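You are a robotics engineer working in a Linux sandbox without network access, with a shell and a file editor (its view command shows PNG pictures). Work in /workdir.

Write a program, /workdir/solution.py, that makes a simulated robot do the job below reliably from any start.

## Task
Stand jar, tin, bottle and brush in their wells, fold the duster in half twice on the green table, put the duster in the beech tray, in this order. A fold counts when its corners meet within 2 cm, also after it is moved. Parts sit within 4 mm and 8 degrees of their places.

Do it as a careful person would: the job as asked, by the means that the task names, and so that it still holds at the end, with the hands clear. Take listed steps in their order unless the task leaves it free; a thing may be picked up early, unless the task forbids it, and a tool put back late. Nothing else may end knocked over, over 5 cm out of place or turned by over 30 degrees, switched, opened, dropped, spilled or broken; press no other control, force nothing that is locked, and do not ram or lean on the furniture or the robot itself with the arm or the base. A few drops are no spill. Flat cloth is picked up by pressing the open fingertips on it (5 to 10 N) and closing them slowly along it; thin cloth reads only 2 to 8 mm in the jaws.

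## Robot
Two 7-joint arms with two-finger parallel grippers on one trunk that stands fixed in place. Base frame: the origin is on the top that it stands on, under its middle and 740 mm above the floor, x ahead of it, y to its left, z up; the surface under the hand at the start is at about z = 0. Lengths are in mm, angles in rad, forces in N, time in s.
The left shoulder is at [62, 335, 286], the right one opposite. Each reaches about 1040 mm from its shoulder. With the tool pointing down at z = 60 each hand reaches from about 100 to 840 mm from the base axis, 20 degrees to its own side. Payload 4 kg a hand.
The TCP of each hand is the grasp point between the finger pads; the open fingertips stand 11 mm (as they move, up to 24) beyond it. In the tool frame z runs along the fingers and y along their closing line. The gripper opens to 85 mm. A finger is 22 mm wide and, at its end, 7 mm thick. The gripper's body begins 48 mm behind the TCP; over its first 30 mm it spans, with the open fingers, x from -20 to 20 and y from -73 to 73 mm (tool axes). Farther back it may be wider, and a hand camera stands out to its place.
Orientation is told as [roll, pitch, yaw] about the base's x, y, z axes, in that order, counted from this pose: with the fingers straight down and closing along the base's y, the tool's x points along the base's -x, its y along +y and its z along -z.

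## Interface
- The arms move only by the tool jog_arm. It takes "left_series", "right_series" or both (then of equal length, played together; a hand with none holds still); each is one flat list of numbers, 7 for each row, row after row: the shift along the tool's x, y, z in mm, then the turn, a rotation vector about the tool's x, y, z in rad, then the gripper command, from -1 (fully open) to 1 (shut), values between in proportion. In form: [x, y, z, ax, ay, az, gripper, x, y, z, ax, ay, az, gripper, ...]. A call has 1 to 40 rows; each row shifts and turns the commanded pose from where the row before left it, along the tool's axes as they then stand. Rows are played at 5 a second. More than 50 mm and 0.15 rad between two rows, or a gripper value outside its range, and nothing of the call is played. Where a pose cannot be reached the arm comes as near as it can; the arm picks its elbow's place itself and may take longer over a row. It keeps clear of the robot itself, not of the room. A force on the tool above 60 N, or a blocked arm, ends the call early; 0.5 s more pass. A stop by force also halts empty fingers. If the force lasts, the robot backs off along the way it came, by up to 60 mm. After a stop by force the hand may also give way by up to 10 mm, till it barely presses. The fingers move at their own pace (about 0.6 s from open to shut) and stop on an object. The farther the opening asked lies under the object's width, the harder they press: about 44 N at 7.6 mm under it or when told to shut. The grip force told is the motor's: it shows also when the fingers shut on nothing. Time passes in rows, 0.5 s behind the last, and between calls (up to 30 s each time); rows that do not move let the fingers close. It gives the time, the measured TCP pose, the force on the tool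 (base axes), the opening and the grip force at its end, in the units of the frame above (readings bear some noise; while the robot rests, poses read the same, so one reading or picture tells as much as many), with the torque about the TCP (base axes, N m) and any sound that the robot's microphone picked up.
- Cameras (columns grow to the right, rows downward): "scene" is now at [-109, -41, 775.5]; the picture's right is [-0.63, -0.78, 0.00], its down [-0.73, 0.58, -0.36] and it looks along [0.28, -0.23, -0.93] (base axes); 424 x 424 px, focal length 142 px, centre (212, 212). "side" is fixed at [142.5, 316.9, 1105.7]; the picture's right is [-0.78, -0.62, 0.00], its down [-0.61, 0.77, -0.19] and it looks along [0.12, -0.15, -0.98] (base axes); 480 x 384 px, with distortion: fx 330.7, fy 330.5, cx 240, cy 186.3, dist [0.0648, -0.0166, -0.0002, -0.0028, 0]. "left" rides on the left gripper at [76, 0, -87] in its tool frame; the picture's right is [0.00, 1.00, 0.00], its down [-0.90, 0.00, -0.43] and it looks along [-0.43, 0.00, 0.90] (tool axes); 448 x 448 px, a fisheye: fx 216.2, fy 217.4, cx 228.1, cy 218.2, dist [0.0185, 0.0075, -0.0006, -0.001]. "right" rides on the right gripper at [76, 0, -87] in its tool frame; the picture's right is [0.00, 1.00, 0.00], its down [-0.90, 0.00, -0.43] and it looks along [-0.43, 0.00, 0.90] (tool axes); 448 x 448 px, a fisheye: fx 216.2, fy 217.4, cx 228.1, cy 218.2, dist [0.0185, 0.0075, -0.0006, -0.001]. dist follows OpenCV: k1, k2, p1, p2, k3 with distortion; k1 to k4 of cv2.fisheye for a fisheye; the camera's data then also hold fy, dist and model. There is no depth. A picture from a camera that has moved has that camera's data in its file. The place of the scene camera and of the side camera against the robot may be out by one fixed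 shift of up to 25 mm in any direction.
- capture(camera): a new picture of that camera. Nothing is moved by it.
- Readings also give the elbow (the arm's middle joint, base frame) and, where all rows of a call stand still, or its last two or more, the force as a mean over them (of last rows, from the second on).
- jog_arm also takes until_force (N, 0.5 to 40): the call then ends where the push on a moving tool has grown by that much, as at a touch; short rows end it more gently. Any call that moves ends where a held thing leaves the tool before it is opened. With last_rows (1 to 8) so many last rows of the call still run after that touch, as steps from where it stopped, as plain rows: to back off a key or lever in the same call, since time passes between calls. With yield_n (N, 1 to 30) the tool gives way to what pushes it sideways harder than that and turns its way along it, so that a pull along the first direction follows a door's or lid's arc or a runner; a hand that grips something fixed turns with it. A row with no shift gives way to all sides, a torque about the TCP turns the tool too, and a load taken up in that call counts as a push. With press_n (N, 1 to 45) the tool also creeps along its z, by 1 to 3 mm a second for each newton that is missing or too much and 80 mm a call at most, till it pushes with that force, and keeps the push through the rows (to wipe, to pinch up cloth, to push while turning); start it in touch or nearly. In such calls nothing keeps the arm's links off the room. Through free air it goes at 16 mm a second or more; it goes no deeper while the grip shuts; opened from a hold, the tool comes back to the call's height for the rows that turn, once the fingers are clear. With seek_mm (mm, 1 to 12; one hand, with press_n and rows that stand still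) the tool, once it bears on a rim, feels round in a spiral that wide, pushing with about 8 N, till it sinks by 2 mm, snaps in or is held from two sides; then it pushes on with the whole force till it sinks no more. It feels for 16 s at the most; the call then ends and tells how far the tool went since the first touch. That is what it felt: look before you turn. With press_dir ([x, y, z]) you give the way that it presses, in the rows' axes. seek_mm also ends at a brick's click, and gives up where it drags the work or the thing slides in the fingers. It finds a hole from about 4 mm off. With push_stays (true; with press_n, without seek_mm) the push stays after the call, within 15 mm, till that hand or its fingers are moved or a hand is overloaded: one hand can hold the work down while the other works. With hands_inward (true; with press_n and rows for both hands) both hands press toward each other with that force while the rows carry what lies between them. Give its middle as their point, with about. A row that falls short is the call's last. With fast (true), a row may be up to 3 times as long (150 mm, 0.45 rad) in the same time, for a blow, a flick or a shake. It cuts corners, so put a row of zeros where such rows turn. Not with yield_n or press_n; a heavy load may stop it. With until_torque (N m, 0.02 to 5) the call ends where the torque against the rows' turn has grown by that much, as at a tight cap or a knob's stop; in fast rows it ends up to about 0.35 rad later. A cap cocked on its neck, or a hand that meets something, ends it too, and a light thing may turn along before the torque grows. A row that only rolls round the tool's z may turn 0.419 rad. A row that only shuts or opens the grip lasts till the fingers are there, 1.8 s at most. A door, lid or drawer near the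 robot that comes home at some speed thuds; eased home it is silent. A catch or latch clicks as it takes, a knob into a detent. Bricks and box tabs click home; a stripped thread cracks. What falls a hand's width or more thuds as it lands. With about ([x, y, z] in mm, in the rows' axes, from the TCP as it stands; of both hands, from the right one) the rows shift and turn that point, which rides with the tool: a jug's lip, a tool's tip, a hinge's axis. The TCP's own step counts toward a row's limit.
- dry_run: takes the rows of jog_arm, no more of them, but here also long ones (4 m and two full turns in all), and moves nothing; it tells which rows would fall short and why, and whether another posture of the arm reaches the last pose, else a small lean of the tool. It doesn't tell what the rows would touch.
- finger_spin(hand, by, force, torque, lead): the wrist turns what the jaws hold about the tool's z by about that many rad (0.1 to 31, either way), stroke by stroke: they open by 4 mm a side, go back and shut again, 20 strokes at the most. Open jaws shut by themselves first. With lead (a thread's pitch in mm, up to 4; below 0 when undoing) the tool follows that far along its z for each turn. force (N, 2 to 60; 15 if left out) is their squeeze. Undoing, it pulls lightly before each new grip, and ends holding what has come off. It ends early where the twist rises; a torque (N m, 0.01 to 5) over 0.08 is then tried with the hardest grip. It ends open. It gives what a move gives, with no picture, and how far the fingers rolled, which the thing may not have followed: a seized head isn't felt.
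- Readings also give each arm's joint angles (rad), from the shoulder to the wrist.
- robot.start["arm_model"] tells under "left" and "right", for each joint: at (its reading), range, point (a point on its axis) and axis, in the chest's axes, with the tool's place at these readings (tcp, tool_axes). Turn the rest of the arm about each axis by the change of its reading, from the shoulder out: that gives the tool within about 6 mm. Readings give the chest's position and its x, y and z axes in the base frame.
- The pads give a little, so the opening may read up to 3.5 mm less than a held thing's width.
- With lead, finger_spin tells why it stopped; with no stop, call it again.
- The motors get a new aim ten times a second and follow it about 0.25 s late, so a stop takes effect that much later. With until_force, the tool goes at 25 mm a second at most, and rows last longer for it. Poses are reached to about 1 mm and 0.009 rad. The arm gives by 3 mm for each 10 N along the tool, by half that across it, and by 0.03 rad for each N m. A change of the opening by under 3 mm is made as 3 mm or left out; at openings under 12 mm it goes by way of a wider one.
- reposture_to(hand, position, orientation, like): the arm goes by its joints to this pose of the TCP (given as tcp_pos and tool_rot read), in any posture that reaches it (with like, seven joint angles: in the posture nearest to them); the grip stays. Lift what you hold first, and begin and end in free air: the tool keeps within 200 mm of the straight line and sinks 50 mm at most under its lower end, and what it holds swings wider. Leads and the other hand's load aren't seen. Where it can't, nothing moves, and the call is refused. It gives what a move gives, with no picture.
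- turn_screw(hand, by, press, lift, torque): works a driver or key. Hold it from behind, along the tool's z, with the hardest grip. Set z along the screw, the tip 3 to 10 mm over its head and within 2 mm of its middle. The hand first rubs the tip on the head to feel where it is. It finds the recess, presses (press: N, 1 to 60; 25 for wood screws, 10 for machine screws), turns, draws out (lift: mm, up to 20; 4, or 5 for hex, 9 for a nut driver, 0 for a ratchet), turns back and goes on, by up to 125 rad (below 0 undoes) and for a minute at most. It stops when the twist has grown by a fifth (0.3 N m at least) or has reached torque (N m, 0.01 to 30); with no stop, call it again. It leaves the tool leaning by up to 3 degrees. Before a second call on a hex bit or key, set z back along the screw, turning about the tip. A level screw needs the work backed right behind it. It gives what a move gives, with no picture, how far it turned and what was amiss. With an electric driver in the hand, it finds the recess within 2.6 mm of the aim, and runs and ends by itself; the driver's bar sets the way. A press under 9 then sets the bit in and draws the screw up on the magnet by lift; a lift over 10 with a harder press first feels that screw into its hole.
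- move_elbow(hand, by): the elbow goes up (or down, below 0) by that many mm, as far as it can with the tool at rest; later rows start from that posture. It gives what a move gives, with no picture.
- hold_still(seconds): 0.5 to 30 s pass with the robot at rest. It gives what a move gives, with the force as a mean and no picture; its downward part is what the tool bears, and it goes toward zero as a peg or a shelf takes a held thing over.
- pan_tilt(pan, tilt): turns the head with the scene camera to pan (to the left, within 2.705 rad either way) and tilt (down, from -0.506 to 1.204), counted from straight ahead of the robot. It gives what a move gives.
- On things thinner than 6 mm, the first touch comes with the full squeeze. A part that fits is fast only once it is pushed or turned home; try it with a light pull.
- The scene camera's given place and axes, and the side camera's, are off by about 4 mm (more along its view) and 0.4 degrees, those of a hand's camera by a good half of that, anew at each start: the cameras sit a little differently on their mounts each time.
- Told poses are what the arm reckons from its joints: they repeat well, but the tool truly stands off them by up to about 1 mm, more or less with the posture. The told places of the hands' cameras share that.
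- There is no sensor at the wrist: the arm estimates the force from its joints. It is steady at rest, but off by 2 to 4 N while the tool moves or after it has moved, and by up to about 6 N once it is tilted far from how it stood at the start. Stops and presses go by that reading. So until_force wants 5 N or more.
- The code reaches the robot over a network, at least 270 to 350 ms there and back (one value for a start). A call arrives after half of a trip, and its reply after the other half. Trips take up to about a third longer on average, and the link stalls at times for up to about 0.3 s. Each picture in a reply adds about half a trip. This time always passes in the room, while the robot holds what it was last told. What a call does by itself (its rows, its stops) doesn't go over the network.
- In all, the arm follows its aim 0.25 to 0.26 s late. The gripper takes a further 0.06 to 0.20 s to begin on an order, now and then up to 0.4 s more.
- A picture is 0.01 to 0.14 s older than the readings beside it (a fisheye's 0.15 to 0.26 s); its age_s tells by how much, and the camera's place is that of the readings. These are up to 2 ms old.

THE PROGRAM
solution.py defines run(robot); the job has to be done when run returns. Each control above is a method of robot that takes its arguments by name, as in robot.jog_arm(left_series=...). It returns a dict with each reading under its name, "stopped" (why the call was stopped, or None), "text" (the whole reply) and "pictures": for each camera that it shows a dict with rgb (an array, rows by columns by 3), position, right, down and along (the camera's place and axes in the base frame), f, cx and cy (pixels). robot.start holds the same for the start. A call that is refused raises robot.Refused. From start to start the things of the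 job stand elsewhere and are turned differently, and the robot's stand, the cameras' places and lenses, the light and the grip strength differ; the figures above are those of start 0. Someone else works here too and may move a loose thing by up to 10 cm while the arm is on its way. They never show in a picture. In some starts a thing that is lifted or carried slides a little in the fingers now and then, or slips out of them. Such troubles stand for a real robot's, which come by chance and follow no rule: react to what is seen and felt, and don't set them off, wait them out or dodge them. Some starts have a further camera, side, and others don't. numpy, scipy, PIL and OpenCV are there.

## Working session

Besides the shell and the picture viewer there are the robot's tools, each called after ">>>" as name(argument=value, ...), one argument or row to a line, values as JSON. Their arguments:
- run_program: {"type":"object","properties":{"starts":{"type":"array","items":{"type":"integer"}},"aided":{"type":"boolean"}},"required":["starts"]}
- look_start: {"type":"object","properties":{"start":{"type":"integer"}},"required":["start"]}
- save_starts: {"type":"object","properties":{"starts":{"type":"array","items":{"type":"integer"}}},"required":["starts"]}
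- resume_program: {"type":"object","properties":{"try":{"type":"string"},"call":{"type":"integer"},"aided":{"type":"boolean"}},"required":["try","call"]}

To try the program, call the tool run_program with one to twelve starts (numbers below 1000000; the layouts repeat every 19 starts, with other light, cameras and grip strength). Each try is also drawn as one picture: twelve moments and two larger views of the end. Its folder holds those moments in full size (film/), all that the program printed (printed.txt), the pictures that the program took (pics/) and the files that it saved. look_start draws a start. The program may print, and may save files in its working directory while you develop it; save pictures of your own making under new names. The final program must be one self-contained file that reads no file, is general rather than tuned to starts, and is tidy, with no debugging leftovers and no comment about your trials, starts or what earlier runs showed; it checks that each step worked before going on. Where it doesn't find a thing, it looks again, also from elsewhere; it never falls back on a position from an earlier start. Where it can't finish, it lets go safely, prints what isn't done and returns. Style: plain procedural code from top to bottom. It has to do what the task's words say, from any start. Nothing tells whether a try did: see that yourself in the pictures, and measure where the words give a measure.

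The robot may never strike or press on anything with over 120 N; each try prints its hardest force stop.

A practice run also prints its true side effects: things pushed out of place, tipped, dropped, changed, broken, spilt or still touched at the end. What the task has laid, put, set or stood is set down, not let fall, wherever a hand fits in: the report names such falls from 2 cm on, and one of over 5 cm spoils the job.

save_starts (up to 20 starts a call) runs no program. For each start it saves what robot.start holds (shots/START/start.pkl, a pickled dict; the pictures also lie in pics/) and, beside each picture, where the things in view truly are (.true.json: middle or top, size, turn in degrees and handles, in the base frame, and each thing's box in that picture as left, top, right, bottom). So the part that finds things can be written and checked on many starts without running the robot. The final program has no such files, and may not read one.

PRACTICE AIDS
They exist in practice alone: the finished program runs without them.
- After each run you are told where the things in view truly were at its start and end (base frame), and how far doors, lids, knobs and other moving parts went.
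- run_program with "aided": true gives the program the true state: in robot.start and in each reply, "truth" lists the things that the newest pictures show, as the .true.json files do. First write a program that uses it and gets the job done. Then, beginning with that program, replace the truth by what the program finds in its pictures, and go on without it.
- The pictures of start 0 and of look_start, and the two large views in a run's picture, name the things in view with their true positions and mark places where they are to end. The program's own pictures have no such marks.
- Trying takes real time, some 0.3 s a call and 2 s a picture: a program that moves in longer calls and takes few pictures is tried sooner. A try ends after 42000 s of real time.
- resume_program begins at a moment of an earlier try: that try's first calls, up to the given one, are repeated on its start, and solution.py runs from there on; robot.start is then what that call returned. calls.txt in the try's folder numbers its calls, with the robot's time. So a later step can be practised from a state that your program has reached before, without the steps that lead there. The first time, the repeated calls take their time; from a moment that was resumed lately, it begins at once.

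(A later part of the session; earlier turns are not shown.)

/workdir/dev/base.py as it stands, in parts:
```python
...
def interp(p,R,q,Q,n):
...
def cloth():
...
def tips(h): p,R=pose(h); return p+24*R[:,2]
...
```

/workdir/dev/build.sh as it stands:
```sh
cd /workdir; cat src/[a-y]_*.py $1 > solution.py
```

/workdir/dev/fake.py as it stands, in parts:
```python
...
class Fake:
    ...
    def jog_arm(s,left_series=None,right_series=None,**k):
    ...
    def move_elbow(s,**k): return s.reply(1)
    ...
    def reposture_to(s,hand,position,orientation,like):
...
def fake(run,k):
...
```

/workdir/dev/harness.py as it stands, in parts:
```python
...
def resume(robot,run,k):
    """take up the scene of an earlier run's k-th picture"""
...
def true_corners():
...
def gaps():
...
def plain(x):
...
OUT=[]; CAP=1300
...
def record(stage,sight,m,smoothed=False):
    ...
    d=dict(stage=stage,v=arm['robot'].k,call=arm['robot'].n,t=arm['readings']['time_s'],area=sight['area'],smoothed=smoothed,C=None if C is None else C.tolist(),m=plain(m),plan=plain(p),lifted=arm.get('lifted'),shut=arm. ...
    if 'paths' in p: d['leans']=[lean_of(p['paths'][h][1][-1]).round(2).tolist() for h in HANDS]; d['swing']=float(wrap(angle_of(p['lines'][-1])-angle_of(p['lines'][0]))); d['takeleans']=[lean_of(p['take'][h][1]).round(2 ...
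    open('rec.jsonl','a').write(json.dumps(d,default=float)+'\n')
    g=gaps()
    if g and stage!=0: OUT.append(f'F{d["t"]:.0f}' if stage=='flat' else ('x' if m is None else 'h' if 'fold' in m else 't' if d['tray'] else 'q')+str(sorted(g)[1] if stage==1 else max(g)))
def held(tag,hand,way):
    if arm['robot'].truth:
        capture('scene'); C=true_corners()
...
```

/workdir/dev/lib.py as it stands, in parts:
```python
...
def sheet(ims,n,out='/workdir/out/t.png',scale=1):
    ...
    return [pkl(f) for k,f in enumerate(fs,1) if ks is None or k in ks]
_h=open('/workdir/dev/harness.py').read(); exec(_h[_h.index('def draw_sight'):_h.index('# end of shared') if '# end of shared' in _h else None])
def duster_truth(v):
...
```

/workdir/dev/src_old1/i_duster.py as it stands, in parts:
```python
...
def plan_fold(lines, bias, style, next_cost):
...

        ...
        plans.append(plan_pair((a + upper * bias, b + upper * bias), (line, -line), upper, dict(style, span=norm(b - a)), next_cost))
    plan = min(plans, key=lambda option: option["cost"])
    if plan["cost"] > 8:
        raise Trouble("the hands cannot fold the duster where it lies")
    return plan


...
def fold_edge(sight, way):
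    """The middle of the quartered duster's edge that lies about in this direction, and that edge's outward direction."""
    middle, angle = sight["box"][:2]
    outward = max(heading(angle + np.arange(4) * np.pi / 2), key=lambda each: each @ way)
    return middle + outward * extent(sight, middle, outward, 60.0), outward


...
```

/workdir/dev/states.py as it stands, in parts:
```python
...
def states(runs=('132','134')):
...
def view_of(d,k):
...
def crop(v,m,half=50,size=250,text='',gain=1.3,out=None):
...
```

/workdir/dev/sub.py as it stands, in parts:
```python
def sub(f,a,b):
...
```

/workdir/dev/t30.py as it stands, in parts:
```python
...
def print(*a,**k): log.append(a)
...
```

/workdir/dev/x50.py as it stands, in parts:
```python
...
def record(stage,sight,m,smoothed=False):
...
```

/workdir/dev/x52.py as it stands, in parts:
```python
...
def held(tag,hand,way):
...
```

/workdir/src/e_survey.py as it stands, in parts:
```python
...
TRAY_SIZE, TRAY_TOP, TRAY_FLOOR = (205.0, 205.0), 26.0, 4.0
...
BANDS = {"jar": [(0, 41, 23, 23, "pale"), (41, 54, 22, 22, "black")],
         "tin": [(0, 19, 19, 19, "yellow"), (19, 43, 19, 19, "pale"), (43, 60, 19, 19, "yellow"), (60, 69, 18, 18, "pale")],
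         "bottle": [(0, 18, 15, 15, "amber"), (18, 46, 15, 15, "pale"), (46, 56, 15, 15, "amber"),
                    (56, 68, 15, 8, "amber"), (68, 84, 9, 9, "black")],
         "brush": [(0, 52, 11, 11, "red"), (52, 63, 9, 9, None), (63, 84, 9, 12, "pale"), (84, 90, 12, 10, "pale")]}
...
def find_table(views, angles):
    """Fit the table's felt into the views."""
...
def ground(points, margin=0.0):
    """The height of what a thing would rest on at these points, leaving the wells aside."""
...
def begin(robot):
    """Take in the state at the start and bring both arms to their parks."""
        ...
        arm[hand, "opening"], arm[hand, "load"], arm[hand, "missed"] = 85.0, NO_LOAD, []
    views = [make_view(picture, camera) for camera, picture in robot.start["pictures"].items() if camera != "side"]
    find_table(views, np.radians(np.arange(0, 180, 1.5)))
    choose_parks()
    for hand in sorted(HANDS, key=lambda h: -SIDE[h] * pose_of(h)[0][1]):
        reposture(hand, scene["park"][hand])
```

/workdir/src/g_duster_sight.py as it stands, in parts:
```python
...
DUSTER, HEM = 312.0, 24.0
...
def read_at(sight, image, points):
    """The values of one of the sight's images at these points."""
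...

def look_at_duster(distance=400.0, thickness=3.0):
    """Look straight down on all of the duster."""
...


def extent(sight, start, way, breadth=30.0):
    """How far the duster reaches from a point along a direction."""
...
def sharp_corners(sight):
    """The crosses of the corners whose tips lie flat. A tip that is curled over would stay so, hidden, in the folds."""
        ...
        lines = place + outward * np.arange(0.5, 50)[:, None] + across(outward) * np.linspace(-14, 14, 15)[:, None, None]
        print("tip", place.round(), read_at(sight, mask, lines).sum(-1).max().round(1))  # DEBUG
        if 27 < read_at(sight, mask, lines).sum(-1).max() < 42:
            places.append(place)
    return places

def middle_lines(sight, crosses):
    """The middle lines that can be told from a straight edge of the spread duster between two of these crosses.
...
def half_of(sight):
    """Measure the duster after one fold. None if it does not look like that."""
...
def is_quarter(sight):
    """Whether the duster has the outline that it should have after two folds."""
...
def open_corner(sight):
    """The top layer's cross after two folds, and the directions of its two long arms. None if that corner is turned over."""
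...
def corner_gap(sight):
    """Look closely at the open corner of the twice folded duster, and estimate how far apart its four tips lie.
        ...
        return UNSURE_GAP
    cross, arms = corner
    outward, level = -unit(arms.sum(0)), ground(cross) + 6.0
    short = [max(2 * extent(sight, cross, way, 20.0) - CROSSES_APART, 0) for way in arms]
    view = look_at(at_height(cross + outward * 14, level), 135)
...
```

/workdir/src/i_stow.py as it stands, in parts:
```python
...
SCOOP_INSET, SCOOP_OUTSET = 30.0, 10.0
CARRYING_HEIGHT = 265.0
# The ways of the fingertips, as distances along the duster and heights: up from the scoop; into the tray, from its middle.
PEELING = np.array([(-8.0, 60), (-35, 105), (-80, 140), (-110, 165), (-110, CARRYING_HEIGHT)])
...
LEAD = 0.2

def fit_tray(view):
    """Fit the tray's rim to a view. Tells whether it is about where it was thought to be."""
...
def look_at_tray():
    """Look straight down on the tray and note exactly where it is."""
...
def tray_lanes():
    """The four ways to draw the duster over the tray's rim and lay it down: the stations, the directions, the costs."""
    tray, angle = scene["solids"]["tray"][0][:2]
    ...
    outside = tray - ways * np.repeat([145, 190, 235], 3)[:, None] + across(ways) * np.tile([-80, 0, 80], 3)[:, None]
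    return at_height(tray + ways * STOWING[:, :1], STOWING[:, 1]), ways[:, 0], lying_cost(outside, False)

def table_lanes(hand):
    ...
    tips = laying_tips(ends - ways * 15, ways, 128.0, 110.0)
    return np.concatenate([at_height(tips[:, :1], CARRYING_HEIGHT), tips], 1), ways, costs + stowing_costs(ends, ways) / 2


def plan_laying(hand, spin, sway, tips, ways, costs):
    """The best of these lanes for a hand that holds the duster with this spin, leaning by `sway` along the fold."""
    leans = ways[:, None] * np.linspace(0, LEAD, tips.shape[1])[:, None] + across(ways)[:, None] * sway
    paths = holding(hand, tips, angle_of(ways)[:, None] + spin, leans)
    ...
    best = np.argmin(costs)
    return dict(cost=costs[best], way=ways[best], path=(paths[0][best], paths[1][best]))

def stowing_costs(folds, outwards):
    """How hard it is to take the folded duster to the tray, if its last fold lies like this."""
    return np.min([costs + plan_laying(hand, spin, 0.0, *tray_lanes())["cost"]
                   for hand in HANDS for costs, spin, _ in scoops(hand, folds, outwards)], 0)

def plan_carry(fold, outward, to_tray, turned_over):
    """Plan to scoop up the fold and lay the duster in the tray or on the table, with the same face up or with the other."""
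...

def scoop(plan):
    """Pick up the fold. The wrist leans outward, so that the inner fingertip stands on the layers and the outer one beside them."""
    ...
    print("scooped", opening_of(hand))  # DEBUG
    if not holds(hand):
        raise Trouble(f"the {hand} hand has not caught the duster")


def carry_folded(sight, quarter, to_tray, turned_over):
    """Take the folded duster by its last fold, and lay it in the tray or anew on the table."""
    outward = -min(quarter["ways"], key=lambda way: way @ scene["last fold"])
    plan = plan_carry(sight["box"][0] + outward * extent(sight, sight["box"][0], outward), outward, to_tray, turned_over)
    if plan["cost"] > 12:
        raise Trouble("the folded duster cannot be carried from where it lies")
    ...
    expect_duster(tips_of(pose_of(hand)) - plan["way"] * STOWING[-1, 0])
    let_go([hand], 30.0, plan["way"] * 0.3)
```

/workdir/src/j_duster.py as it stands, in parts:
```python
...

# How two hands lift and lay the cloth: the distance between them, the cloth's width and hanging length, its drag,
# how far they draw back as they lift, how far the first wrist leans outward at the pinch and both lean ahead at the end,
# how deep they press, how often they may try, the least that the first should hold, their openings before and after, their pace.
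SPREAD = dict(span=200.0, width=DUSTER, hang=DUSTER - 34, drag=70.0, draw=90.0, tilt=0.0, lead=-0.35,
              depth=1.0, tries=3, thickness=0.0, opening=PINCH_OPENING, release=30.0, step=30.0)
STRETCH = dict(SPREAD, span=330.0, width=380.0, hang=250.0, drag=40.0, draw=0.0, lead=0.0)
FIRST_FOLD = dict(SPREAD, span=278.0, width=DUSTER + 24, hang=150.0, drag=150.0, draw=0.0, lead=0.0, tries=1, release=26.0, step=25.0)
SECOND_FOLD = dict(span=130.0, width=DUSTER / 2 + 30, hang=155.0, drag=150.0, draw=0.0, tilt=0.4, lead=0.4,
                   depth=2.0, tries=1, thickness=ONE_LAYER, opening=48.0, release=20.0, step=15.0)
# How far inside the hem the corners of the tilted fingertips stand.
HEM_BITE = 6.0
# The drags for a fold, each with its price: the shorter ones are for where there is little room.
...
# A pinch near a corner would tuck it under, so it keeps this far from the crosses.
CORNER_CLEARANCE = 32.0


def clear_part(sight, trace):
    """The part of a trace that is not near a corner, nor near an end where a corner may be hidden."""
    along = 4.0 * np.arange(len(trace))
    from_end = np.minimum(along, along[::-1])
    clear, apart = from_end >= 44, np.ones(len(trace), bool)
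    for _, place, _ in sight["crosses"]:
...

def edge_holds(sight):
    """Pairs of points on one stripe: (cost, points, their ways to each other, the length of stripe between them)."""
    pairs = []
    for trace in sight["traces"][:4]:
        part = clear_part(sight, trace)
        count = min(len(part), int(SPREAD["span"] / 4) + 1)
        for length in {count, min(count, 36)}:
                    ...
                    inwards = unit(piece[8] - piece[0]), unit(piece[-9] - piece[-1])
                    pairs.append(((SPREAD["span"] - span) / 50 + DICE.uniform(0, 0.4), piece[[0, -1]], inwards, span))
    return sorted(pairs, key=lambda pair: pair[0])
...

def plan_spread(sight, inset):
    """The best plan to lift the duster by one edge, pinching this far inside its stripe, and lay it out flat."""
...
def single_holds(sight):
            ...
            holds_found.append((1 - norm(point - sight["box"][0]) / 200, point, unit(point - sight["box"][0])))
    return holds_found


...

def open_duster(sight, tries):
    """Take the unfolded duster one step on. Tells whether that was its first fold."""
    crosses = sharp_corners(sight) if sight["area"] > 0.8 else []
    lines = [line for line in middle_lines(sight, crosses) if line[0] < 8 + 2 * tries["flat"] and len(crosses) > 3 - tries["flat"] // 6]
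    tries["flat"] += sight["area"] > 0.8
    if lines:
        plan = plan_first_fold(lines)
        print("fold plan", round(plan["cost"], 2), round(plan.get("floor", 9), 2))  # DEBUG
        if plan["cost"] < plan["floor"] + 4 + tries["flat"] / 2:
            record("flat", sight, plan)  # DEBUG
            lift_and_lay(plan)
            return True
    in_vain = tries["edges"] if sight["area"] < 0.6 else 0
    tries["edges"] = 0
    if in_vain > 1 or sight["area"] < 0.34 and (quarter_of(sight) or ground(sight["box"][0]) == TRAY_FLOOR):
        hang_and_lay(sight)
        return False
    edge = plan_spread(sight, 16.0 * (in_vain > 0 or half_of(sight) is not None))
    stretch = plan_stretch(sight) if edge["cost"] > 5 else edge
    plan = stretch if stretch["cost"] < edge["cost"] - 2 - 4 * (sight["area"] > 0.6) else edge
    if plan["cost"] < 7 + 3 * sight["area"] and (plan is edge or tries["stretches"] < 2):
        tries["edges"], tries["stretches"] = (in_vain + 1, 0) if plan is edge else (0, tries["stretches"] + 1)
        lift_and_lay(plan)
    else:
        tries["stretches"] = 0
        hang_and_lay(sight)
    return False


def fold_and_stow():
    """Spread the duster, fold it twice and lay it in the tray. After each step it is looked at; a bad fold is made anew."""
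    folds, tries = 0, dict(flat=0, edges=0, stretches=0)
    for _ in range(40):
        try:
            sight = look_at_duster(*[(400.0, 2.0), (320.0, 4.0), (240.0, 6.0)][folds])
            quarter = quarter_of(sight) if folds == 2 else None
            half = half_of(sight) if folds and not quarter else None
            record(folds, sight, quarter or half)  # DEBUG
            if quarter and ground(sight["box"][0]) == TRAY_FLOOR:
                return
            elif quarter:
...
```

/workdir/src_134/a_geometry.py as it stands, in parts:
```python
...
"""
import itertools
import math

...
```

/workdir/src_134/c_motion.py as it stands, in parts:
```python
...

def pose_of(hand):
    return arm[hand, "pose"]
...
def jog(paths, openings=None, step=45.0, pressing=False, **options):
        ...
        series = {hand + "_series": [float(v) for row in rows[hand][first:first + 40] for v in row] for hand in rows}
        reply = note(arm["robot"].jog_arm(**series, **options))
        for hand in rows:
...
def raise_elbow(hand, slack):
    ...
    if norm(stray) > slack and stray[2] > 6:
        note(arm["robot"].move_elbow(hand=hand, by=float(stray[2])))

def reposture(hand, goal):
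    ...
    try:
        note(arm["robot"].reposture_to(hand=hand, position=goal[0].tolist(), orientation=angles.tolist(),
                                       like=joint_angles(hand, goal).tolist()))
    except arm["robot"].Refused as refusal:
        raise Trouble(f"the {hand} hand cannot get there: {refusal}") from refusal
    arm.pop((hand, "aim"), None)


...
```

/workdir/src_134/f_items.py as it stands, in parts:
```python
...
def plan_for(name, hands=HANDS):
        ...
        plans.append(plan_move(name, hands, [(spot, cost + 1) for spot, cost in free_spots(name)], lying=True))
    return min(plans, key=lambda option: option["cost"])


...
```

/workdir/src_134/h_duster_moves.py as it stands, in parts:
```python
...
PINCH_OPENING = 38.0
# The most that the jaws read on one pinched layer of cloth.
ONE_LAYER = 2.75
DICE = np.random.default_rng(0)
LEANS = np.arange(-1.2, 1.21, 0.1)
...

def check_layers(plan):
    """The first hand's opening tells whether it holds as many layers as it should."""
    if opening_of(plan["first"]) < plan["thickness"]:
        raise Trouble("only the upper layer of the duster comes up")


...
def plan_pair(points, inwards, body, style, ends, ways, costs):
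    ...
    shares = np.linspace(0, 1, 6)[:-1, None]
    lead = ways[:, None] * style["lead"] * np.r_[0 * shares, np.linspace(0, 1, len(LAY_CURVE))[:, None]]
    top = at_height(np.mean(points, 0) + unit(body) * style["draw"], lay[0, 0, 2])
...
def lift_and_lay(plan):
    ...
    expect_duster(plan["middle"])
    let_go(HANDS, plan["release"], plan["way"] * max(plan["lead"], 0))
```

```bash
cd /workdir && cat > /tmp/e3.py <<'E'
exec(open('/workdir/dev/sub.py').read())
sub('a_geometry.py','import itertools\n','import collections\nimport itertools\n')
# refusals
sub('c_motion.py','''def pose_of(hand):''','''def command(name, **arguments):
    """Use one of the robot's controls."""
    try:
        return note(getattr(arm["robot"], name)(**arguments))
    except arm["robot"].Refused as refusal:
        raise Trouble(f"{name} was refused ({refusal})") from refusal


def pose_of(hand):''')
sub('c_motion.py','reply = note(arm["robot"].jog_arm(**series, **options))','reply = command("jog_arm", **series, **options)')
sub('c_motion.py','note(arm["robot"].move_elbow(hand=hand, by=float(stray[2])))','command("move_elbow", hand=hand, by=float(stray[2]))')
sub('c_motion.py','''    try:
        note(arm["robot"].reposture_to(hand=hand, position=goal[0].tolist(), orientation=angles.tolist(),
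                                       like=joint_angles(hand, goal).tolist()))
    except arm["robot"].Refused as refusal:
        raise Trouble(f"the {hand} hand cannot get there: {refusal}") from refusal
''','''    command("reposture_to", hand=hand, position=goal[0].tolist(), orientation=angles.tolist(), like=joint_angles(hand, goal).tolist())
''')
# second look for the table
sub('e_survey.py','''    views = [make_view(picture, camera) for camera, picture in robot.start["pictures"].items() if camera != "side"]
    find_table(views, np.radians(np.arange(0, 180, 1.5)))
''','''    views = [make_view(picture, camera) for camera, picture in robot.start["pictures"].items() if camera != "side"]
    angles = np.radians(np.arange(0, 180, 1.5))
    try:
        find_table(views, angles)
    except Trouble:
        for pan in (-0.8, 0.0, 0.8):
            command("pan_tilt", pan=pan, tilt=0.9)
            views.append(capture("scene"))
        find_table(views, angles)
''')
sub('f_items.py','''    return min(plans, key=lambda option: option["cost"])
''','''    plan = min(plans, key=lambda option: option["cost"])
    if "hand" not in plan:
        raise Trouble(f"there is no room to put the {name} down")
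    return plan
''')
# E. tips
sub('g_duster_sight.py','''        print("tip", place.round(), read_at(sight, mask, lines).sum(-1).max().round(1))  # DEBUG
        if 27 < read_at(sight, mask, lines).sum(-1).max() < 42:
''','''        reach, overhangs = read_at(sight, mask, lines).sum(-1).max(), box_distance(place + outward * 30, scene["table"]) > 0
        print("tip", overhangs, place.round(), reach.round(1))  # DEBUG
        if reach < 42 and (reach > 24.5 or overhangs):
''')
sub('j_duster.py','''def edge_holds(sight):
    """Pairs of points on one stripe: (cost, points, their ways to each other, the length of stripe between them)."""
    pairs = []
    for trace in sight["traces"][:4]:
        part = clear_part(sight, trace)
''','''def edge_holds(sight, sharp):
    """Pairs of points on one stripe: (cost, points, their ways to each other, the length of stripe between them).

    The corners of the edge that is held stay as they are, while the other two are drawn out. So sharp ones are best held.
    """
    pairs = []
    for trace in sight["traces"][:4]:
        part, gain = clear_part(sight, trace), 0.8 * sum(norm(trace - place).min() < 12 for place in sharp)
''')
sub('j_duster.py','''pairs.append(((SPREAD["span"] - span) / 50 + DICE''','''pairs.append(((SPREAD["span"] - span) / 50 - gain + DICE''')
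sub('j_duster.py','def plan_spread(sight, inset):','def plan_spread(sight, sharp, inset):')
sub('j_duster.py','edge_holds(sight)\n','edge_holds(sight, sharp)\n')
sub('j_duster.py','''    return holds_found
''','''    if not holds_found:
        raise Trouble("the duster shows no place to take it by")
    return holds_found
''')
# F. leads and layers
sub('h_duster_moves.py','''# The most that the jaws read on one pinched layer of cloth.
ONE_LAYER = 2.75
''','')
sub('h_duster_moves.py','''def check_layers(plan):
    """The first hand's opening tells whether it holds as many layers as it should."""
    if opening_of(plan["first"]) < plan["thickness"]:
        raise Trouble("only the upper layer of the duster comes up")
''','''def check_layers(hand, least, most):
    """The hand's opening tells whether it holds the layers that it should."""
    if not least < opening_of(hand) < most:
        raise Trouble("the layers of the duster do not come up alike")
''')
sub('h_duster_moves.py','    check_layers(plan)\n','    check_layers(plan["first"], *plan["thickness"])\n')
sub('h_duster_moves.py','''style["lead"] * np.r_[0 * shares, np.linspace(0, 1, len(LAY_CURVE))[:, None]]''','''np.r_[style["leads"][0] * shares, np.linspace(*style["leads"], len(LAY_CURVE))[:, None]]''')
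sub('h_duster_moves.py','max(plan["lead"], 0)','max(plan["leads"][1], 0)')
s=open('src/j_duster.py').read()
a=s.index('# How two hands lift'); b=s.index('# How far inside the hem')
s=s[:a]+'''# How two hands lift and lay the cloth: the distance between them, the cloth's width and hanging length, its drag,
# how far they draw back as they lift, how far the first wrist leans outward at the pinch, how far both lean ahead as the
# laying begins and ends (which keeps the lower layers from ending short), how deep they press, how often they may try,
# the least and the most that the first should hold, their openings before and after, and their pace.
SPREAD = dict(span=200.0, width=DUSTER, hang=DUSTER - 34, drag=70.0, draw=90.0, tilt=0.0, leads=(0.0, -0.35),
              depth=1.0, tries=3, thickness=(0.0, 85.0), opening=PINCH_OPENING, release=30.0, step=30.0)
STRETCH = dict(SPREAD, span=330.0, width=380.0, hang=250.0, drag=40.0, draw=0.0, leads=(0.0, 0.0))
FIRST_FOLD = dict(STRETCH, span=278.0, width=DUSTER + 24, hang=150.0, drag=150.0, tries=1, release=26.0, step=25.0)
SECOND_FOLD = dict(span=130.0, width=DUSTER / 2 + 30, hang=155.0, drag=150.0, draw=0.0, tilt=0.4, leads=(0.55, 0.62),
                   depth=2.0, tries=1, thickness=(3.3, 8.0), opening=48.0, release=20.0, step=15.0)
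'''+s[b:]
a=s.index('def open_duster')
s=s[:a]+'''def open_duster(sight, tries):
    """Take the unfolded duster one step on. Tells whether that was its first fold."""
    sharp = sharp_corners(sight) if sight["area"] > 0.8 else []
    doubt = min(8 + 2 * tries["flat"], 13 + tries["flat"] / 3)
    lines = [line for line in middle_lines(sight, sharp) if line[0] < doubt and len(sharp) > 3 - tries["flat"] // 8]
    tries["flat"] += sight["area"] > 0.8
    if lines:
        plan = plan_first_fold(lines)
        print("fold plan", round(plan["cost"], 2), round(plan.get("floor", 9), 2))  # DEBUG
        if plan["cost"] < plan["floor"] + 4 + tries["flat"] / 2:
            record("flat", sight, plan)  # DEBUG
            lift_and_lay(plan)
            return True
    in_vain = tries["edges"] if sight["area"] < 0.6 else 0
    tries["edges"] = 0
    if in_vain > 1 or is_quarter(sight) and open_corner(sight) or sight["area"] < 0.34 and over_tray(sight):
        hang_and_lay(sight)
        return False
    edge = plan_spread(sight, sharp, 16.0 * (in_vain > 0 or half_of(sight) is not None))
    stretch = plan_stretch(sight) if edge["cost"] > 5 else edge
    plan = stretch if stretch["cost"] < edge["cost"] - 2 - 4 * (sight["area"] > 0.6) else edge
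    if plan["cost"] < 7 + 3 * sight["area"] and (plan is edge or tries["stretches"] < 2):
        tries["edges"], tries["stretches"] = (in_vain + 1, 0) if plan is edge else (0, tries["stretches"] + 1)
        lift_and_lay(plan)
    else:
        tries["stretches"] = 0
        hang_and_lay(sight)
    return False


def fold_again(sight):
    """Make the second fold, if the first one is good. Tells whether it was made."""
    half = half_of(sight)
    record(1, sight, half)  # DEBUG
    if half is None or half["error"] > 24:
        return False
    plan = plan_second_fold(half)
    print("second plan", round(plan["cost"], 2))  # DEBUG
    if plan["cost"] > 12:
        return False
    scene["last fold"] = plan["way"]
    lift_and_lay(plan)
    return True


def time_left():
    return TIME_LIMIT - arm["readings"]["time_s"]


def allowed_gap():
    """The greatest estimated gap between the corners that is let pass. It leaves a margin as long as there is time to do better."""
    return np.interp(time_left(), (800, 2000, 4000, 8000), (28.0, 18.0, 15.0, 13.5))


def move_quarter(sight, gap, tries):
    """Take the twice folded duster to the tray if its corners meet; if they nearly do, lay it anew. Tells whether it was moved."""
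    place = "tray" if over_tray(sight) or gap < allowed_gap() + 2 + tries["table"] else "table"
    tries[place] += 1
    if gap > 28 or tries[place] > LAYINGS[place]:
        return False
    if place == "tray":
        look_at_tray()
    carry_folded(sight, place)
    return True


def fold_and_stow():
    """Spread the duster, fold it twice and lay it in the tray. After each step it is looked at; a bad fold is made anew."""
    folds, mishaps, tries = 0, 0, collections.Counter()
    while mishaps < 12 and time_left() > 0:
        try:
            if mishaps:
                release_duster()
            sight = look_at_duster(*LOOKS[folds])
            if folds == 0:
                record(0, sight, None)  # DEBUG
                folds = int(open_duster(sight, tries))
            elif folds == 1:
                folds = 0
                tries.clear()
                folds = 2 * fold_again(sight)
            else:
                gap = corner_gap(sight) if is_quarter(sight) else np.inf
                record(2, sight, dict(gap=gap))  # DEBUG
                if gap < allowed_gap() and inside_tray(sight):
                    return
                folds = 2 * move_quarter(sight, gap, tries)
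            mishaps = 0
        except Trouble as trouble:
            print(f"Looking again: {trouble}.")
            mishaps += 1
    raise Trouble("the duster could not be folded and put away")
'''
open('src/j_duster.py','w').write(s)
sub('j_duster.py','''CORNER_CLEARANCE = 32.0
''','''CORNER_CLEARANCE = 32.0
# For each number of folds: from how far the duster is looked at, and how thick it lies.
LOOKS = (400.0, 2.0), (320.0, 4.0), (240.0, 6.0)
# How often the twice folded duster may be laid down in each place before it is spread and folded anew.
LAYINGS = {"table": 3, "tray": 7}
# The time, in seconds, after which the program gives up.
TIME_LIMIT = 9000.0
''')
sub('g_duster_sight.py','def look_at_duster(distance=400.0, thickness=3.0):','def look_at_duster(distance, thickness):')
sub('g_duster_sight.py','''    cross, arms = corner
    outward, level''','''    cross, arms = corner
    scene["solids"]["duster"] = sight["box"], 15.0
    outward, level''')
# D. carrying
s=open('src/i_stow.py').read()
a=s.index('# The ways of the fingertips'); b=s.index('def fit_tray')
s=s[:a]+'''# The way of the fingertips up from the scoop, as distances along the duster and heights.
PEELING = np.array([(-8.0, 60), (-35, 105), (-80, 140), (-110, 165), (-110, CARRYING_HEIGHT)])
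# Their way into the tray: distances from its middle, heights, and how far the wrist leans ahead.
STOWING = np.array([(-190.0, CARRYING_HEIGHT, 0.0), (-190, 152, 0.2), (-100, 135, 0.4), (-50, 110, 0.4),
                    (0, 75, 0.4), (33, 45, 0.4), (56, 14, 0.4)])
# How far it leans ahead when the duster is laid on the table.
TABLE_LEAD = 0.65


def over_tray(sight):
    return box_distance(sight["box"][0], scene["solids"]["tray"][0]) < 0


def inside_tray(sight):
    """Whether all of the duster lies within the tray's rim, as the same view shows it."""
    return over_tray(sight) and fit_tray(sight["view"]) and box_distance(sight["outline"], scene["solids"]["tray"][0]).max() < 0


'''+s[b:]
open('src/i_stow.py','w').write(s)
sub('i_stow.py','''lay it down: the stations, the directions, the costs."""''','''lay it down: stations, leads, directions and costs."""''')
sub('i_stow.py','STOWING[:, 1]), ways[:, 0],','STOWING[:, 1]), STOWING[:, 2], ways[:, 0],')
sub('i_stow.py','''    return np.concatenate([at_height(tips[:, :1], CARRYING_HEIGHT), tips], 1), ways, costs + stowing_costs(ends, ways) / 2
''','''    tips = np.concatenate([at_height(tips[:, :1], CARRYING_HEIGHT), tips + UP * 4], 1)
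    return tips, np.full(tips.shape[1], TABLE_LEAD), ways, costs + stowing_costs(ends, ways) / 2
''')
sub('i_stow.py','def plan_laying(hand, spin, sway, tips, ways, costs):','def plan_laying(hand, spin, sway, tips, leads, ways, costs):')
sub('i_stow.py','np.linspace(0, LEAD, tips.shape[1])[:, None] + across','leads[:, None] + across')
sub('i_stow.py','way=ways[best], path','way=ways[best], lead=leads[-1], path')
sub('i_stow.py','costs + plan_laying(hand, spin, 0.0,','costs + plan_laying(hand, -spin, 0.0,')
s=open('src/i_stow.py').read()
a=s.index('def plan_carry'); b=s.index('def scoop(plan)')
s=s[:a]+'''def plan_carry(fold, outward, place):
    """Plan to scoop up the fold and lay the duster in the tray or on the table.

    It is best laid with its other face up: that evens the layers out, and shows the one that was hidden.
    """
    outset, best = SCOOP_OUTSET, {"cost": np.inf}
    if ground(fold - outward * DUSTER / 4) == TRAY_FLOOR:
        outset = np.clip(-box_distance(fold, scene["solids"]["tray"][0]) - 18, 0, SCOOP_OUTSET)
    for hand in HANDS:
        options = [option for option in scoops(hand, fold, outward, outset) if option[0] < min(best["cost"], 12)]
        free = options and (tray_lanes() if place == "tray" else table_lanes(hand))
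        for (cost, spin, take), (sign, price) in itertools.product(options, FACES):
            plan = plan_laying(hand, sign * spin, sign * lean_of(take[1]) @ across(outward), *free)
            plan.update(cost=plan["cost"] + cost + price, hand=hand, take=take, outward=outward, opening=SCOOP_INSET + outset)
            plan.update(sign=sign)  # DEBUG
            best = min(best, plan, key=lambda option: option["cost"])
    return best


'''+s[b:]
open('src/i_stow.py','w').write(s)
sub('i_stow.py','''TABLE_LEAD = 0.65
''','''TABLE_LEAD = 0.65
# Laying it with its other face up (-1) and with the same face up (1), each with its price.
FACES = (-1, 0.0), (1, 2.5)
''')
sub('i_stow.py','''    if not holds(hand):
        raise Trouble(f"the {hand} hand has not caught the duster")
''','''    check_layers(hand, 2.6, 15.0)
''')
sub('i_stow.py','def carry_folded(sight, quarter, to_tray, turned_over):','def carry_folded(sight, place):')
sub('i_stow.py','''    outward = -min(quarter["ways"], key=lambda way: way @ scene["last fold"])
    plan = plan_carry(sight["box"][0] + outward * extent(sight, sight["box"][0], outward), outward, to_tray, turned_over)
''','''    middle, angle = sight["box"][:2]
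    outward = max(heading(angle + np.arange(4) * np.pi / 2), key=lambda way: way @ scene["last fold"])
    plan = plan_carry(middle + outward * extent(sight, middle, outward), outward, place)
''')
sub('i_stow.py','plan["way"] * 0.3)','plan["way"] * plan["lead"])')
open('src/z_run.py','w').write('''

# ---------------------------------------------------------------- the job

def get_ready():
    """Before the fine work on the duster: measure both hands' cameras, and the tray's place."""
    try:
        for hand in HANDS:
            calibrate(hand)
        look_at_tray()
    except Trouble as trouble:
        print(f"Going on with rougher measures: {trouble}.")


def check_wells():
    """Look whether the four things still stand in their wells, and stand them in again if not."""
    hand = min(HANDS, key=lambda each: norm(scene["solids"]["holder"][0][0] - SHOULDER[each]) + 1000 * ((each, "mount") not in scene))
    try:
        for name in BANDS:
            check_well(name, hand)
    except Trouble as trouble:
        print(f"Looking again: {trouble}.")
        scene["surveyed"] = False
        stand_in_wells()


def run(robot):
    to_do = ["standing jar, tin, bottle and brush in their wells", "folding the duster twice and putting it in the tray"]
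    try:
        begin(robot)
        stand_in_wells()
        to_do.pop(0)
        get_ready()
        fold_and_stow()
        to_do = ["the last check of the wells"]
        check_wells()
        print("Done.")
    except Trouble as trouble:
        print(f"Giving up: {trouble}. Not done: {'; '.join(to_do)}.")
    try:
        if "park" in scene:
            release_duster()
            for hand in HANDS:
                park(hand)
    except Trouble as trouble:
        print(f"The hands are not parked: {trouble}.")
''')
E
python3 /tmp/e3.py && grep -h '^scooped' runs/13[24]_*/log.txt | awk '{print $2}' | sort -n | tr '\n' ' '; grep -n "quarter_of\|LEAD\b\|ONE_LAYER\|\"lead\"" src/*.py
```

```text
(-122,69,1) (-122,71,-24) (-125,76,-26) (-126,80,-25) (-130,75,-25) (-134,76,-26) (-136,76,-26) (-136,77,-25) 2.0 2.0 2.4 2.8 2.8 2.9 2.9 3.1 3.1 3.1 3.2 3.5 3.6 3.6 3.6 3.6 3.6 3.6 3.6 3.7 3.7 3.8 4.0 4.0 4.1 4.8 4.8 5.2 5.3 5.6 6.5 src/i_stow.py:15:TABLE_LEAD = 0.65
src/i_stow.py:77:    return tips, np.full(tips.shape[1], TABLE_LEAD), ways, costs + stowing_costs(ends, ways) / 2
src/i_stow.py:156:    let_go([hand], 30.0, plan["way"] * plan["lead"])
```

```bash
cd /workdir && python3 - <<'E'
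exec(open('/workdir/dev/sub.py').read())
sub('j_duster.py','''                folds = 0
                tries.clear()
''','''                # A second fold that goes wrong leaves the first one out of shape too.
                folds, tries = 0, collections.Counter()
''')
s=open('dev/harness.py').read()
a=s.index("    g=gaps()\n    if g and stage!=0"); b=s.index('def held(')
s=s[:a]+'''    g=gaps()
    if stage==2: OUT.append(('t' if d['tray'] else 'q')+(str(max(g)) if g else '')+f'/{min(m["gap"],99):.0f}')
    elif g and stage!=0: OUT.append(f'F{d["t"]:.0f}' if stage=='flat' else ('x' if m is None else 'h')+str(sorted(g)[1]))
'''+s[b:]
s=s.replace("    if 'paths' in p: d['leans']","    if stage==2:\n        d.update(judge=plain(arm.pop('judge',None)),last=scene['last fold'].tolist(),box=plain(np.r_[sight['box'][0][:2],sight['box'][1:]]),traybox=plain(np.r_[scene['solids']['tray'][0][0][:2],scene['solids']['tray'][0][1]]),var=arm.get('var'))\n        if 'path' in p: d.update(endlean=plain(lean_of(p['path'][1][-1])),takelean=plain(lean_of(p['take'][1])))\n    if 'paths' in p: d['leans']")
open('dev/harness.py','w').write(s)
E
cat > dev/x57.py <<'E'
PROFILES=dict(slow=np.linspace(0,.4,7),mid=np.array([0,.2,.4,.4,.4,.4,.4]),high=np.array([.5,.7,.7,.7,.6,.5,.45]))
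def rel_last():
    C=true_corners(); w=scene['last fold']; C=C[np.argsort(C[:,2])]; m=at_height(C.mean(0))
    return ' '.join(f'({-(c-m)@w:.0f},{(c-m)@across(w):.0f},z{c[2]:.0f})' for c in C)
def run(robot):
    spy=resume(robot,'132_start74',38); spy.quiet=True
    scene['last fold']=np.array([-0.3420201433256687,0.9396926207859084,0.0])
    try:
        for n,name in enumerate(['table','mid','high','slow','high','mid',None]):
            sight=look_at_duster(*LOOKS[2])
            gap=corner_gap(sight) if is_quarter(sight) else np.inf
            record(2,sight,dict(gap=gap)); print('!',OUT[-1],rel_last(),over_tray(sight) and inside_tray(sight),box_distance(sight['outline'],scene['solids']['tray'][0]).max().round(),arm['readings']['time_s'])
            if name is None or gap>45: break
            try:
                if name!='table': STOWING[:,2]=PROFILES[name]; look_at_tray()
                carry_folded(sight,'table' if name=='table' else 'tray')
                p=arm['plan']; print('!',name,p['hand'],round(p['cost'],1),p['sign'],p['opening'],arm['lifted'],round(lean_of(p['path'][1][-1])@p['way'],2))
            except Trouble as t: print('! trouble',t); release_duster()
        check_wells(); print('! wells ok')
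    except Trouble as t: print('TROUBLE',t)
    except Exception: print('TROUBLE',traceback.format_exc()[-900:])
E
sh dev/build.sh "dev/harness.py dev/x57.py"; cat > /tmp/a.py <<'E'
exec(open('/workdir/dev/fake.py').read())
r=Fake('132_start74',37); t0=time.time(); run(r); builtins.print(time.time()-t0)
E
python3 /tmp/a.py
```

```text
! q14/16 (2,-1,z1) (-10,1,z1) (5,-0,z2) (3,1,z4) False 831.0 511.7999999999998
! table right 0.1 -1 40.0 [4.0] 0.65
! q14/16 (-2,0,z1) (9,4,z1) (-4,-2,z2) (-2,-2,z4) False 833.0 567.9999999999993
! trouble the tray is not in view
! q14/16 (-2,0,z1) (9,4,z1) (-4,-2,z2) (-2,-2,z4) False 831.0 606.2999999999989
! trouble the tray is not in view
! q14/16 (-2,0,z1) (9,4,z1) (-4,-2,z2) (-2,-2,z4) False 832.0 644.5999999999985
! trouble the tray is not in view
! q14/16 (-2,0,z1) (9,4,z1) (-4,-2,z2) (-2,-2,z4) False 832.0 682.8999999999982
! trouble the tray is not in view
! q14/16 (-2,0,z1) (9,4,z1) (-4,-2,z2) (-2,-2,z4) False 832.0 721.1999999999978
! trouble the tray is not in view
! q14/16 (-2,0,z1) (9,4,z1) (-4,-2,z2) (-2,-2,z4) False 832.0 759.4999999999974
TROUBLE Traceback (most recent call last):
  File "solution", line 2504, in run
NameError: name 'check_wells' is not defined. Did you mean: 'check_well'?

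11.457308292388916
```

```bash
cd /workdir && sh dev/build.sh "src/z_run.py dev/harness.py dev/x57.py"; python3 -c "import ast;ast.parse(open('solution.py').read())"
```

```text
(no output)
```

>>> resume_program(
  try="132_start74",
  call=157,
  aided=true,
)

```text
start 74: the program ran to its end; ended at 728 s after 89 calls; force stops 0; side effects: none; picture: runs/136_start74/film.png
truly, at the start (base frame, mm): oak holder middle [278.0, 169.0, 14.0], turned 98.0 degrees; beeswax jar middle [402.0, 336.0, 27.0], turned -117.0 degrees; polish tin middle [478.0, 134.0, 43.0], turned -93.0 degrees; oil bottle middle [414.0, 95.0, 50.0], turned -146.0 degrees; stubby brush middle [362.0, 177.0, 45.0], turned -1.0 degrees; duster middle [140.0, 771.0, 24.0], its own corners [[81.0, 776.0, 1.0], [164.0, 864.0, 1.0], [203.0, 836.0, 1.0], [162.0, 642.0, 1.0]], 22% lying open; green table top [165.0, 260.0, 0.0], turned 90.0 degrees; beech tray top [410.0, 760.0, 4.0], turned 86.0 degrees; polish board middle [449.0, 177.0, 4.0], turned 86.0 degrees; beech tray middle [410.0, 760.0, 13.0], turned 86.0 degrees
truly, at the end (base frame, mm): oak holder middle [278.0, 169.0, 14.0], turned 98.0 degrees; beeswax jar middle [287.0, 99.0, 35.0], turned -49.0 degrees; polish tin middle [281.0, 156.0, 43.0], turned -40.0 degrees; oil bottle middle [274.0, 203.0, 50.0], turned -93.0 degrees; stubby brush middle [268.0, 246.0, 53.0], turned 52.0 degrees; duster middle [390.0, 773.0, 12.0], its own corners [[327.0, 858.0, 5.0], [325.0, 859.0, 8.0], [357.0, 868.0, 40.0], [316.0, 781.0, 5.0]], 26% lying open; green table top [165.0, 260.0, 0.0], turned 90.0 degrees; beech tray top [394.0, 756.0, 4.0], turned 82.0 degrees; polish board middle [449.0, 177.0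, 4.0], turned 86.0 degrees
! q14/11 (2,-1,z1) (-10,1,z1) (5,-0,z2) (3,1,z4) False 831.0 523.2
! table right 0.1 -1 40.0 [4.8] 0.65
! q19/17 (3,5,z1) (-11,-8,z1) (5,-0,z3) (4,3,z5) False 914.0 571.5
! mid left 0.1 -1 40.0 [4.3] 0.34
! t14/11 (-7,4,z5) (2,-2,z7) (5,-4,z7) (0,3,z9) True -12.0 630.8
! high left 1.3 -1 40.0 [3.6] 0.28
! t102/29 (9,-22,z13) (11,-22,z17) (14,67,z25) (-33,-22,z44) False 10.0 672.9
! slow left 0.5 -1 40.0 [3.6] 0.4
! t102/52 (6,16,z5) (7,-62,z5) (8,17,z8) (-22,30,z40) False 16.0 716.9
! wells ok
```

```bash
cd /workdir; cat runs/136_start74/log.txt | cut -c1-220; cat > /tmp/a.py <<'E'
exec(open('/workdir/dev/states.py').read())
d='/workdir/runs/136_start74'; ims=[]
for k in range(1,len(glob.glob(d+'/v*.pkl'))+1):
    try: v=view_of(d,k)
    except Exception: continue
    m=np.array([t for t in v['T'] if t['name']=='duster'][0]['centre'])
    ims.append(crop(v,m,135,250,str(k),1.1))
sheet(ims,6)
E
python3 /tmp/a.py
```

```text
sight v001 t=498 area 0.27 whole True [(1.02, [311.0, -139.0])]
   true [[298.0, -168.0, 1.0], [298.0, -171.0, 2.0], [296.0, -170.0, 4.0], [292.0, -158.0, 1.0]] 0.27 gaps [3, 4, 3, 12, 14, 13]
judge [3. 7.] [2.6 2.2] 3.4 -1.4
! q14/11 (2,-1,z1) (-10,1,z1) (5,-0,z2) (3,1,z4) False 831.0 523.2
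stow 0.09 right [0. 0. 0.] [ 0.77 -0.64  0.  ] 40.0
scooped 4.8
! table right 0.1 -1 40.0 [4.8] 0.65
sight v004 t=556 area 0.28 whole True [(1.02, [225.0, -148.0])]
   true [[188.0, -154.0, 3.0], [193.0, -151.0, 1.0], [195.0, -170.0, 1.0], [191.0, -152.0, 5.0]] 0.27 gaps [6, 18, 19, 4, 5, 19]
judge [9. 0.] [ 2.9 10.3] 11.1 -0.9
! q19/17 (3,5,z1) (-11,-8,z1) (5,-0,z3) (4,3,z5) False 914.0 571.5
tray 1.65 [409. 760.   0.] 85.4
stow 0.06 left [-0. -0.  0.] [ 1.   -0.08  0.  ] 40.0
scooped 4.3
! mid left 0.1 -1 40.0 [4.3] 0.34
sight v008 t=623 area 0.26 whole True [(1.02, [351.0, 812.0])]
   true [[325.0, 834.0, 7.0], [322.0, 832.0, 7.0], [327.0, 839.0, 9.0], [334.0, 839.0, 5.0]] 0.26 gaps [4, 6, 9, 10, 14, 8]
judge [2. 3.] [2.6 5.7] 6.3 0.0
tray 1.61 [409. 759.   0.] 85.5
! t14/11 (-7,4,z5) (2,-2,z7) (5,-4,z7) (0,3,z9) True -12.0 630.8
tray 1.72 [408. 760.   0.] 85.5
stow 1.27 left [0. 0. 0.] [0.08 1.   0.  ] 40.0
scooped 3.6
! high left 1.3 -1 40.0 [3.6] 0.28
sight v012 t=665 area 0.27 whole True [(1.02, [458.0, 689.0]), (0.84, [377.0, 696.0]), (0.63, [398.0, 697.0])]
   true [[480.0, 665.0, 17.0], [480.0, 667.0, 13.0], [483.0, 708.0, 44.0], [391.0, 669.0, 25.0]] 0.26 gaps [4, 51, 51, 89, 90, 102]
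judge [19.  0.] [ 5.1 -0.1] 8.1 12.9
tray 1.65 [393. 766.   0.] 82.5
! t102/29 (9,-22,z13) (11,-22,z17) (14,67,z25) (-33,-22,z44) False 10.0 672.9
tray 1.78 [393. 766.   0.] 82.5
stow 0.51 left [ 0. -0.  0.] [ 0.99 -0.13  0.  ] 40.0
scooped 3.6
! slow left 0.5 -1 40.0 [3.6] 0.4
sight v016 t=709 area 0.27 whole True [(1.02, [373.0, 848.0])]
   true [[327.0, 858.0, 5.0], [325.0, 859.0, 8.0], [357.0, 868.0, 40.0], [316.0, 781.0, 5.0]] 0.26 gaps [4, 47, 46, 78, 79, 102]
judge [26.  0.] [-5.2 26. ] 28.0 34.2
tray 1.53 [393. 755.   0.] 82.0
! t102/52 (6,16,z5) (7,-62,z5) (8,17,z8) (-22,30,z40) False 16.0 716.9
holder 1.27 [-2.   0.1  0.2]
well jar 1.12 [ 0.5 -1.1  0. ]
holder 1.29 [ 0.  -0.2  0.1]
well tin 1.78 [0.4 1.8 0. ]
holder 1.29 [-0.2 -0.1  0. ]
well bottle 1.1 [ 0.3 -1.6  0. ]
holder 1.29 [0.1 0.2 0. ]
well brush 1.1 [-0.3 -0.3  0. ]
! wells ok
```

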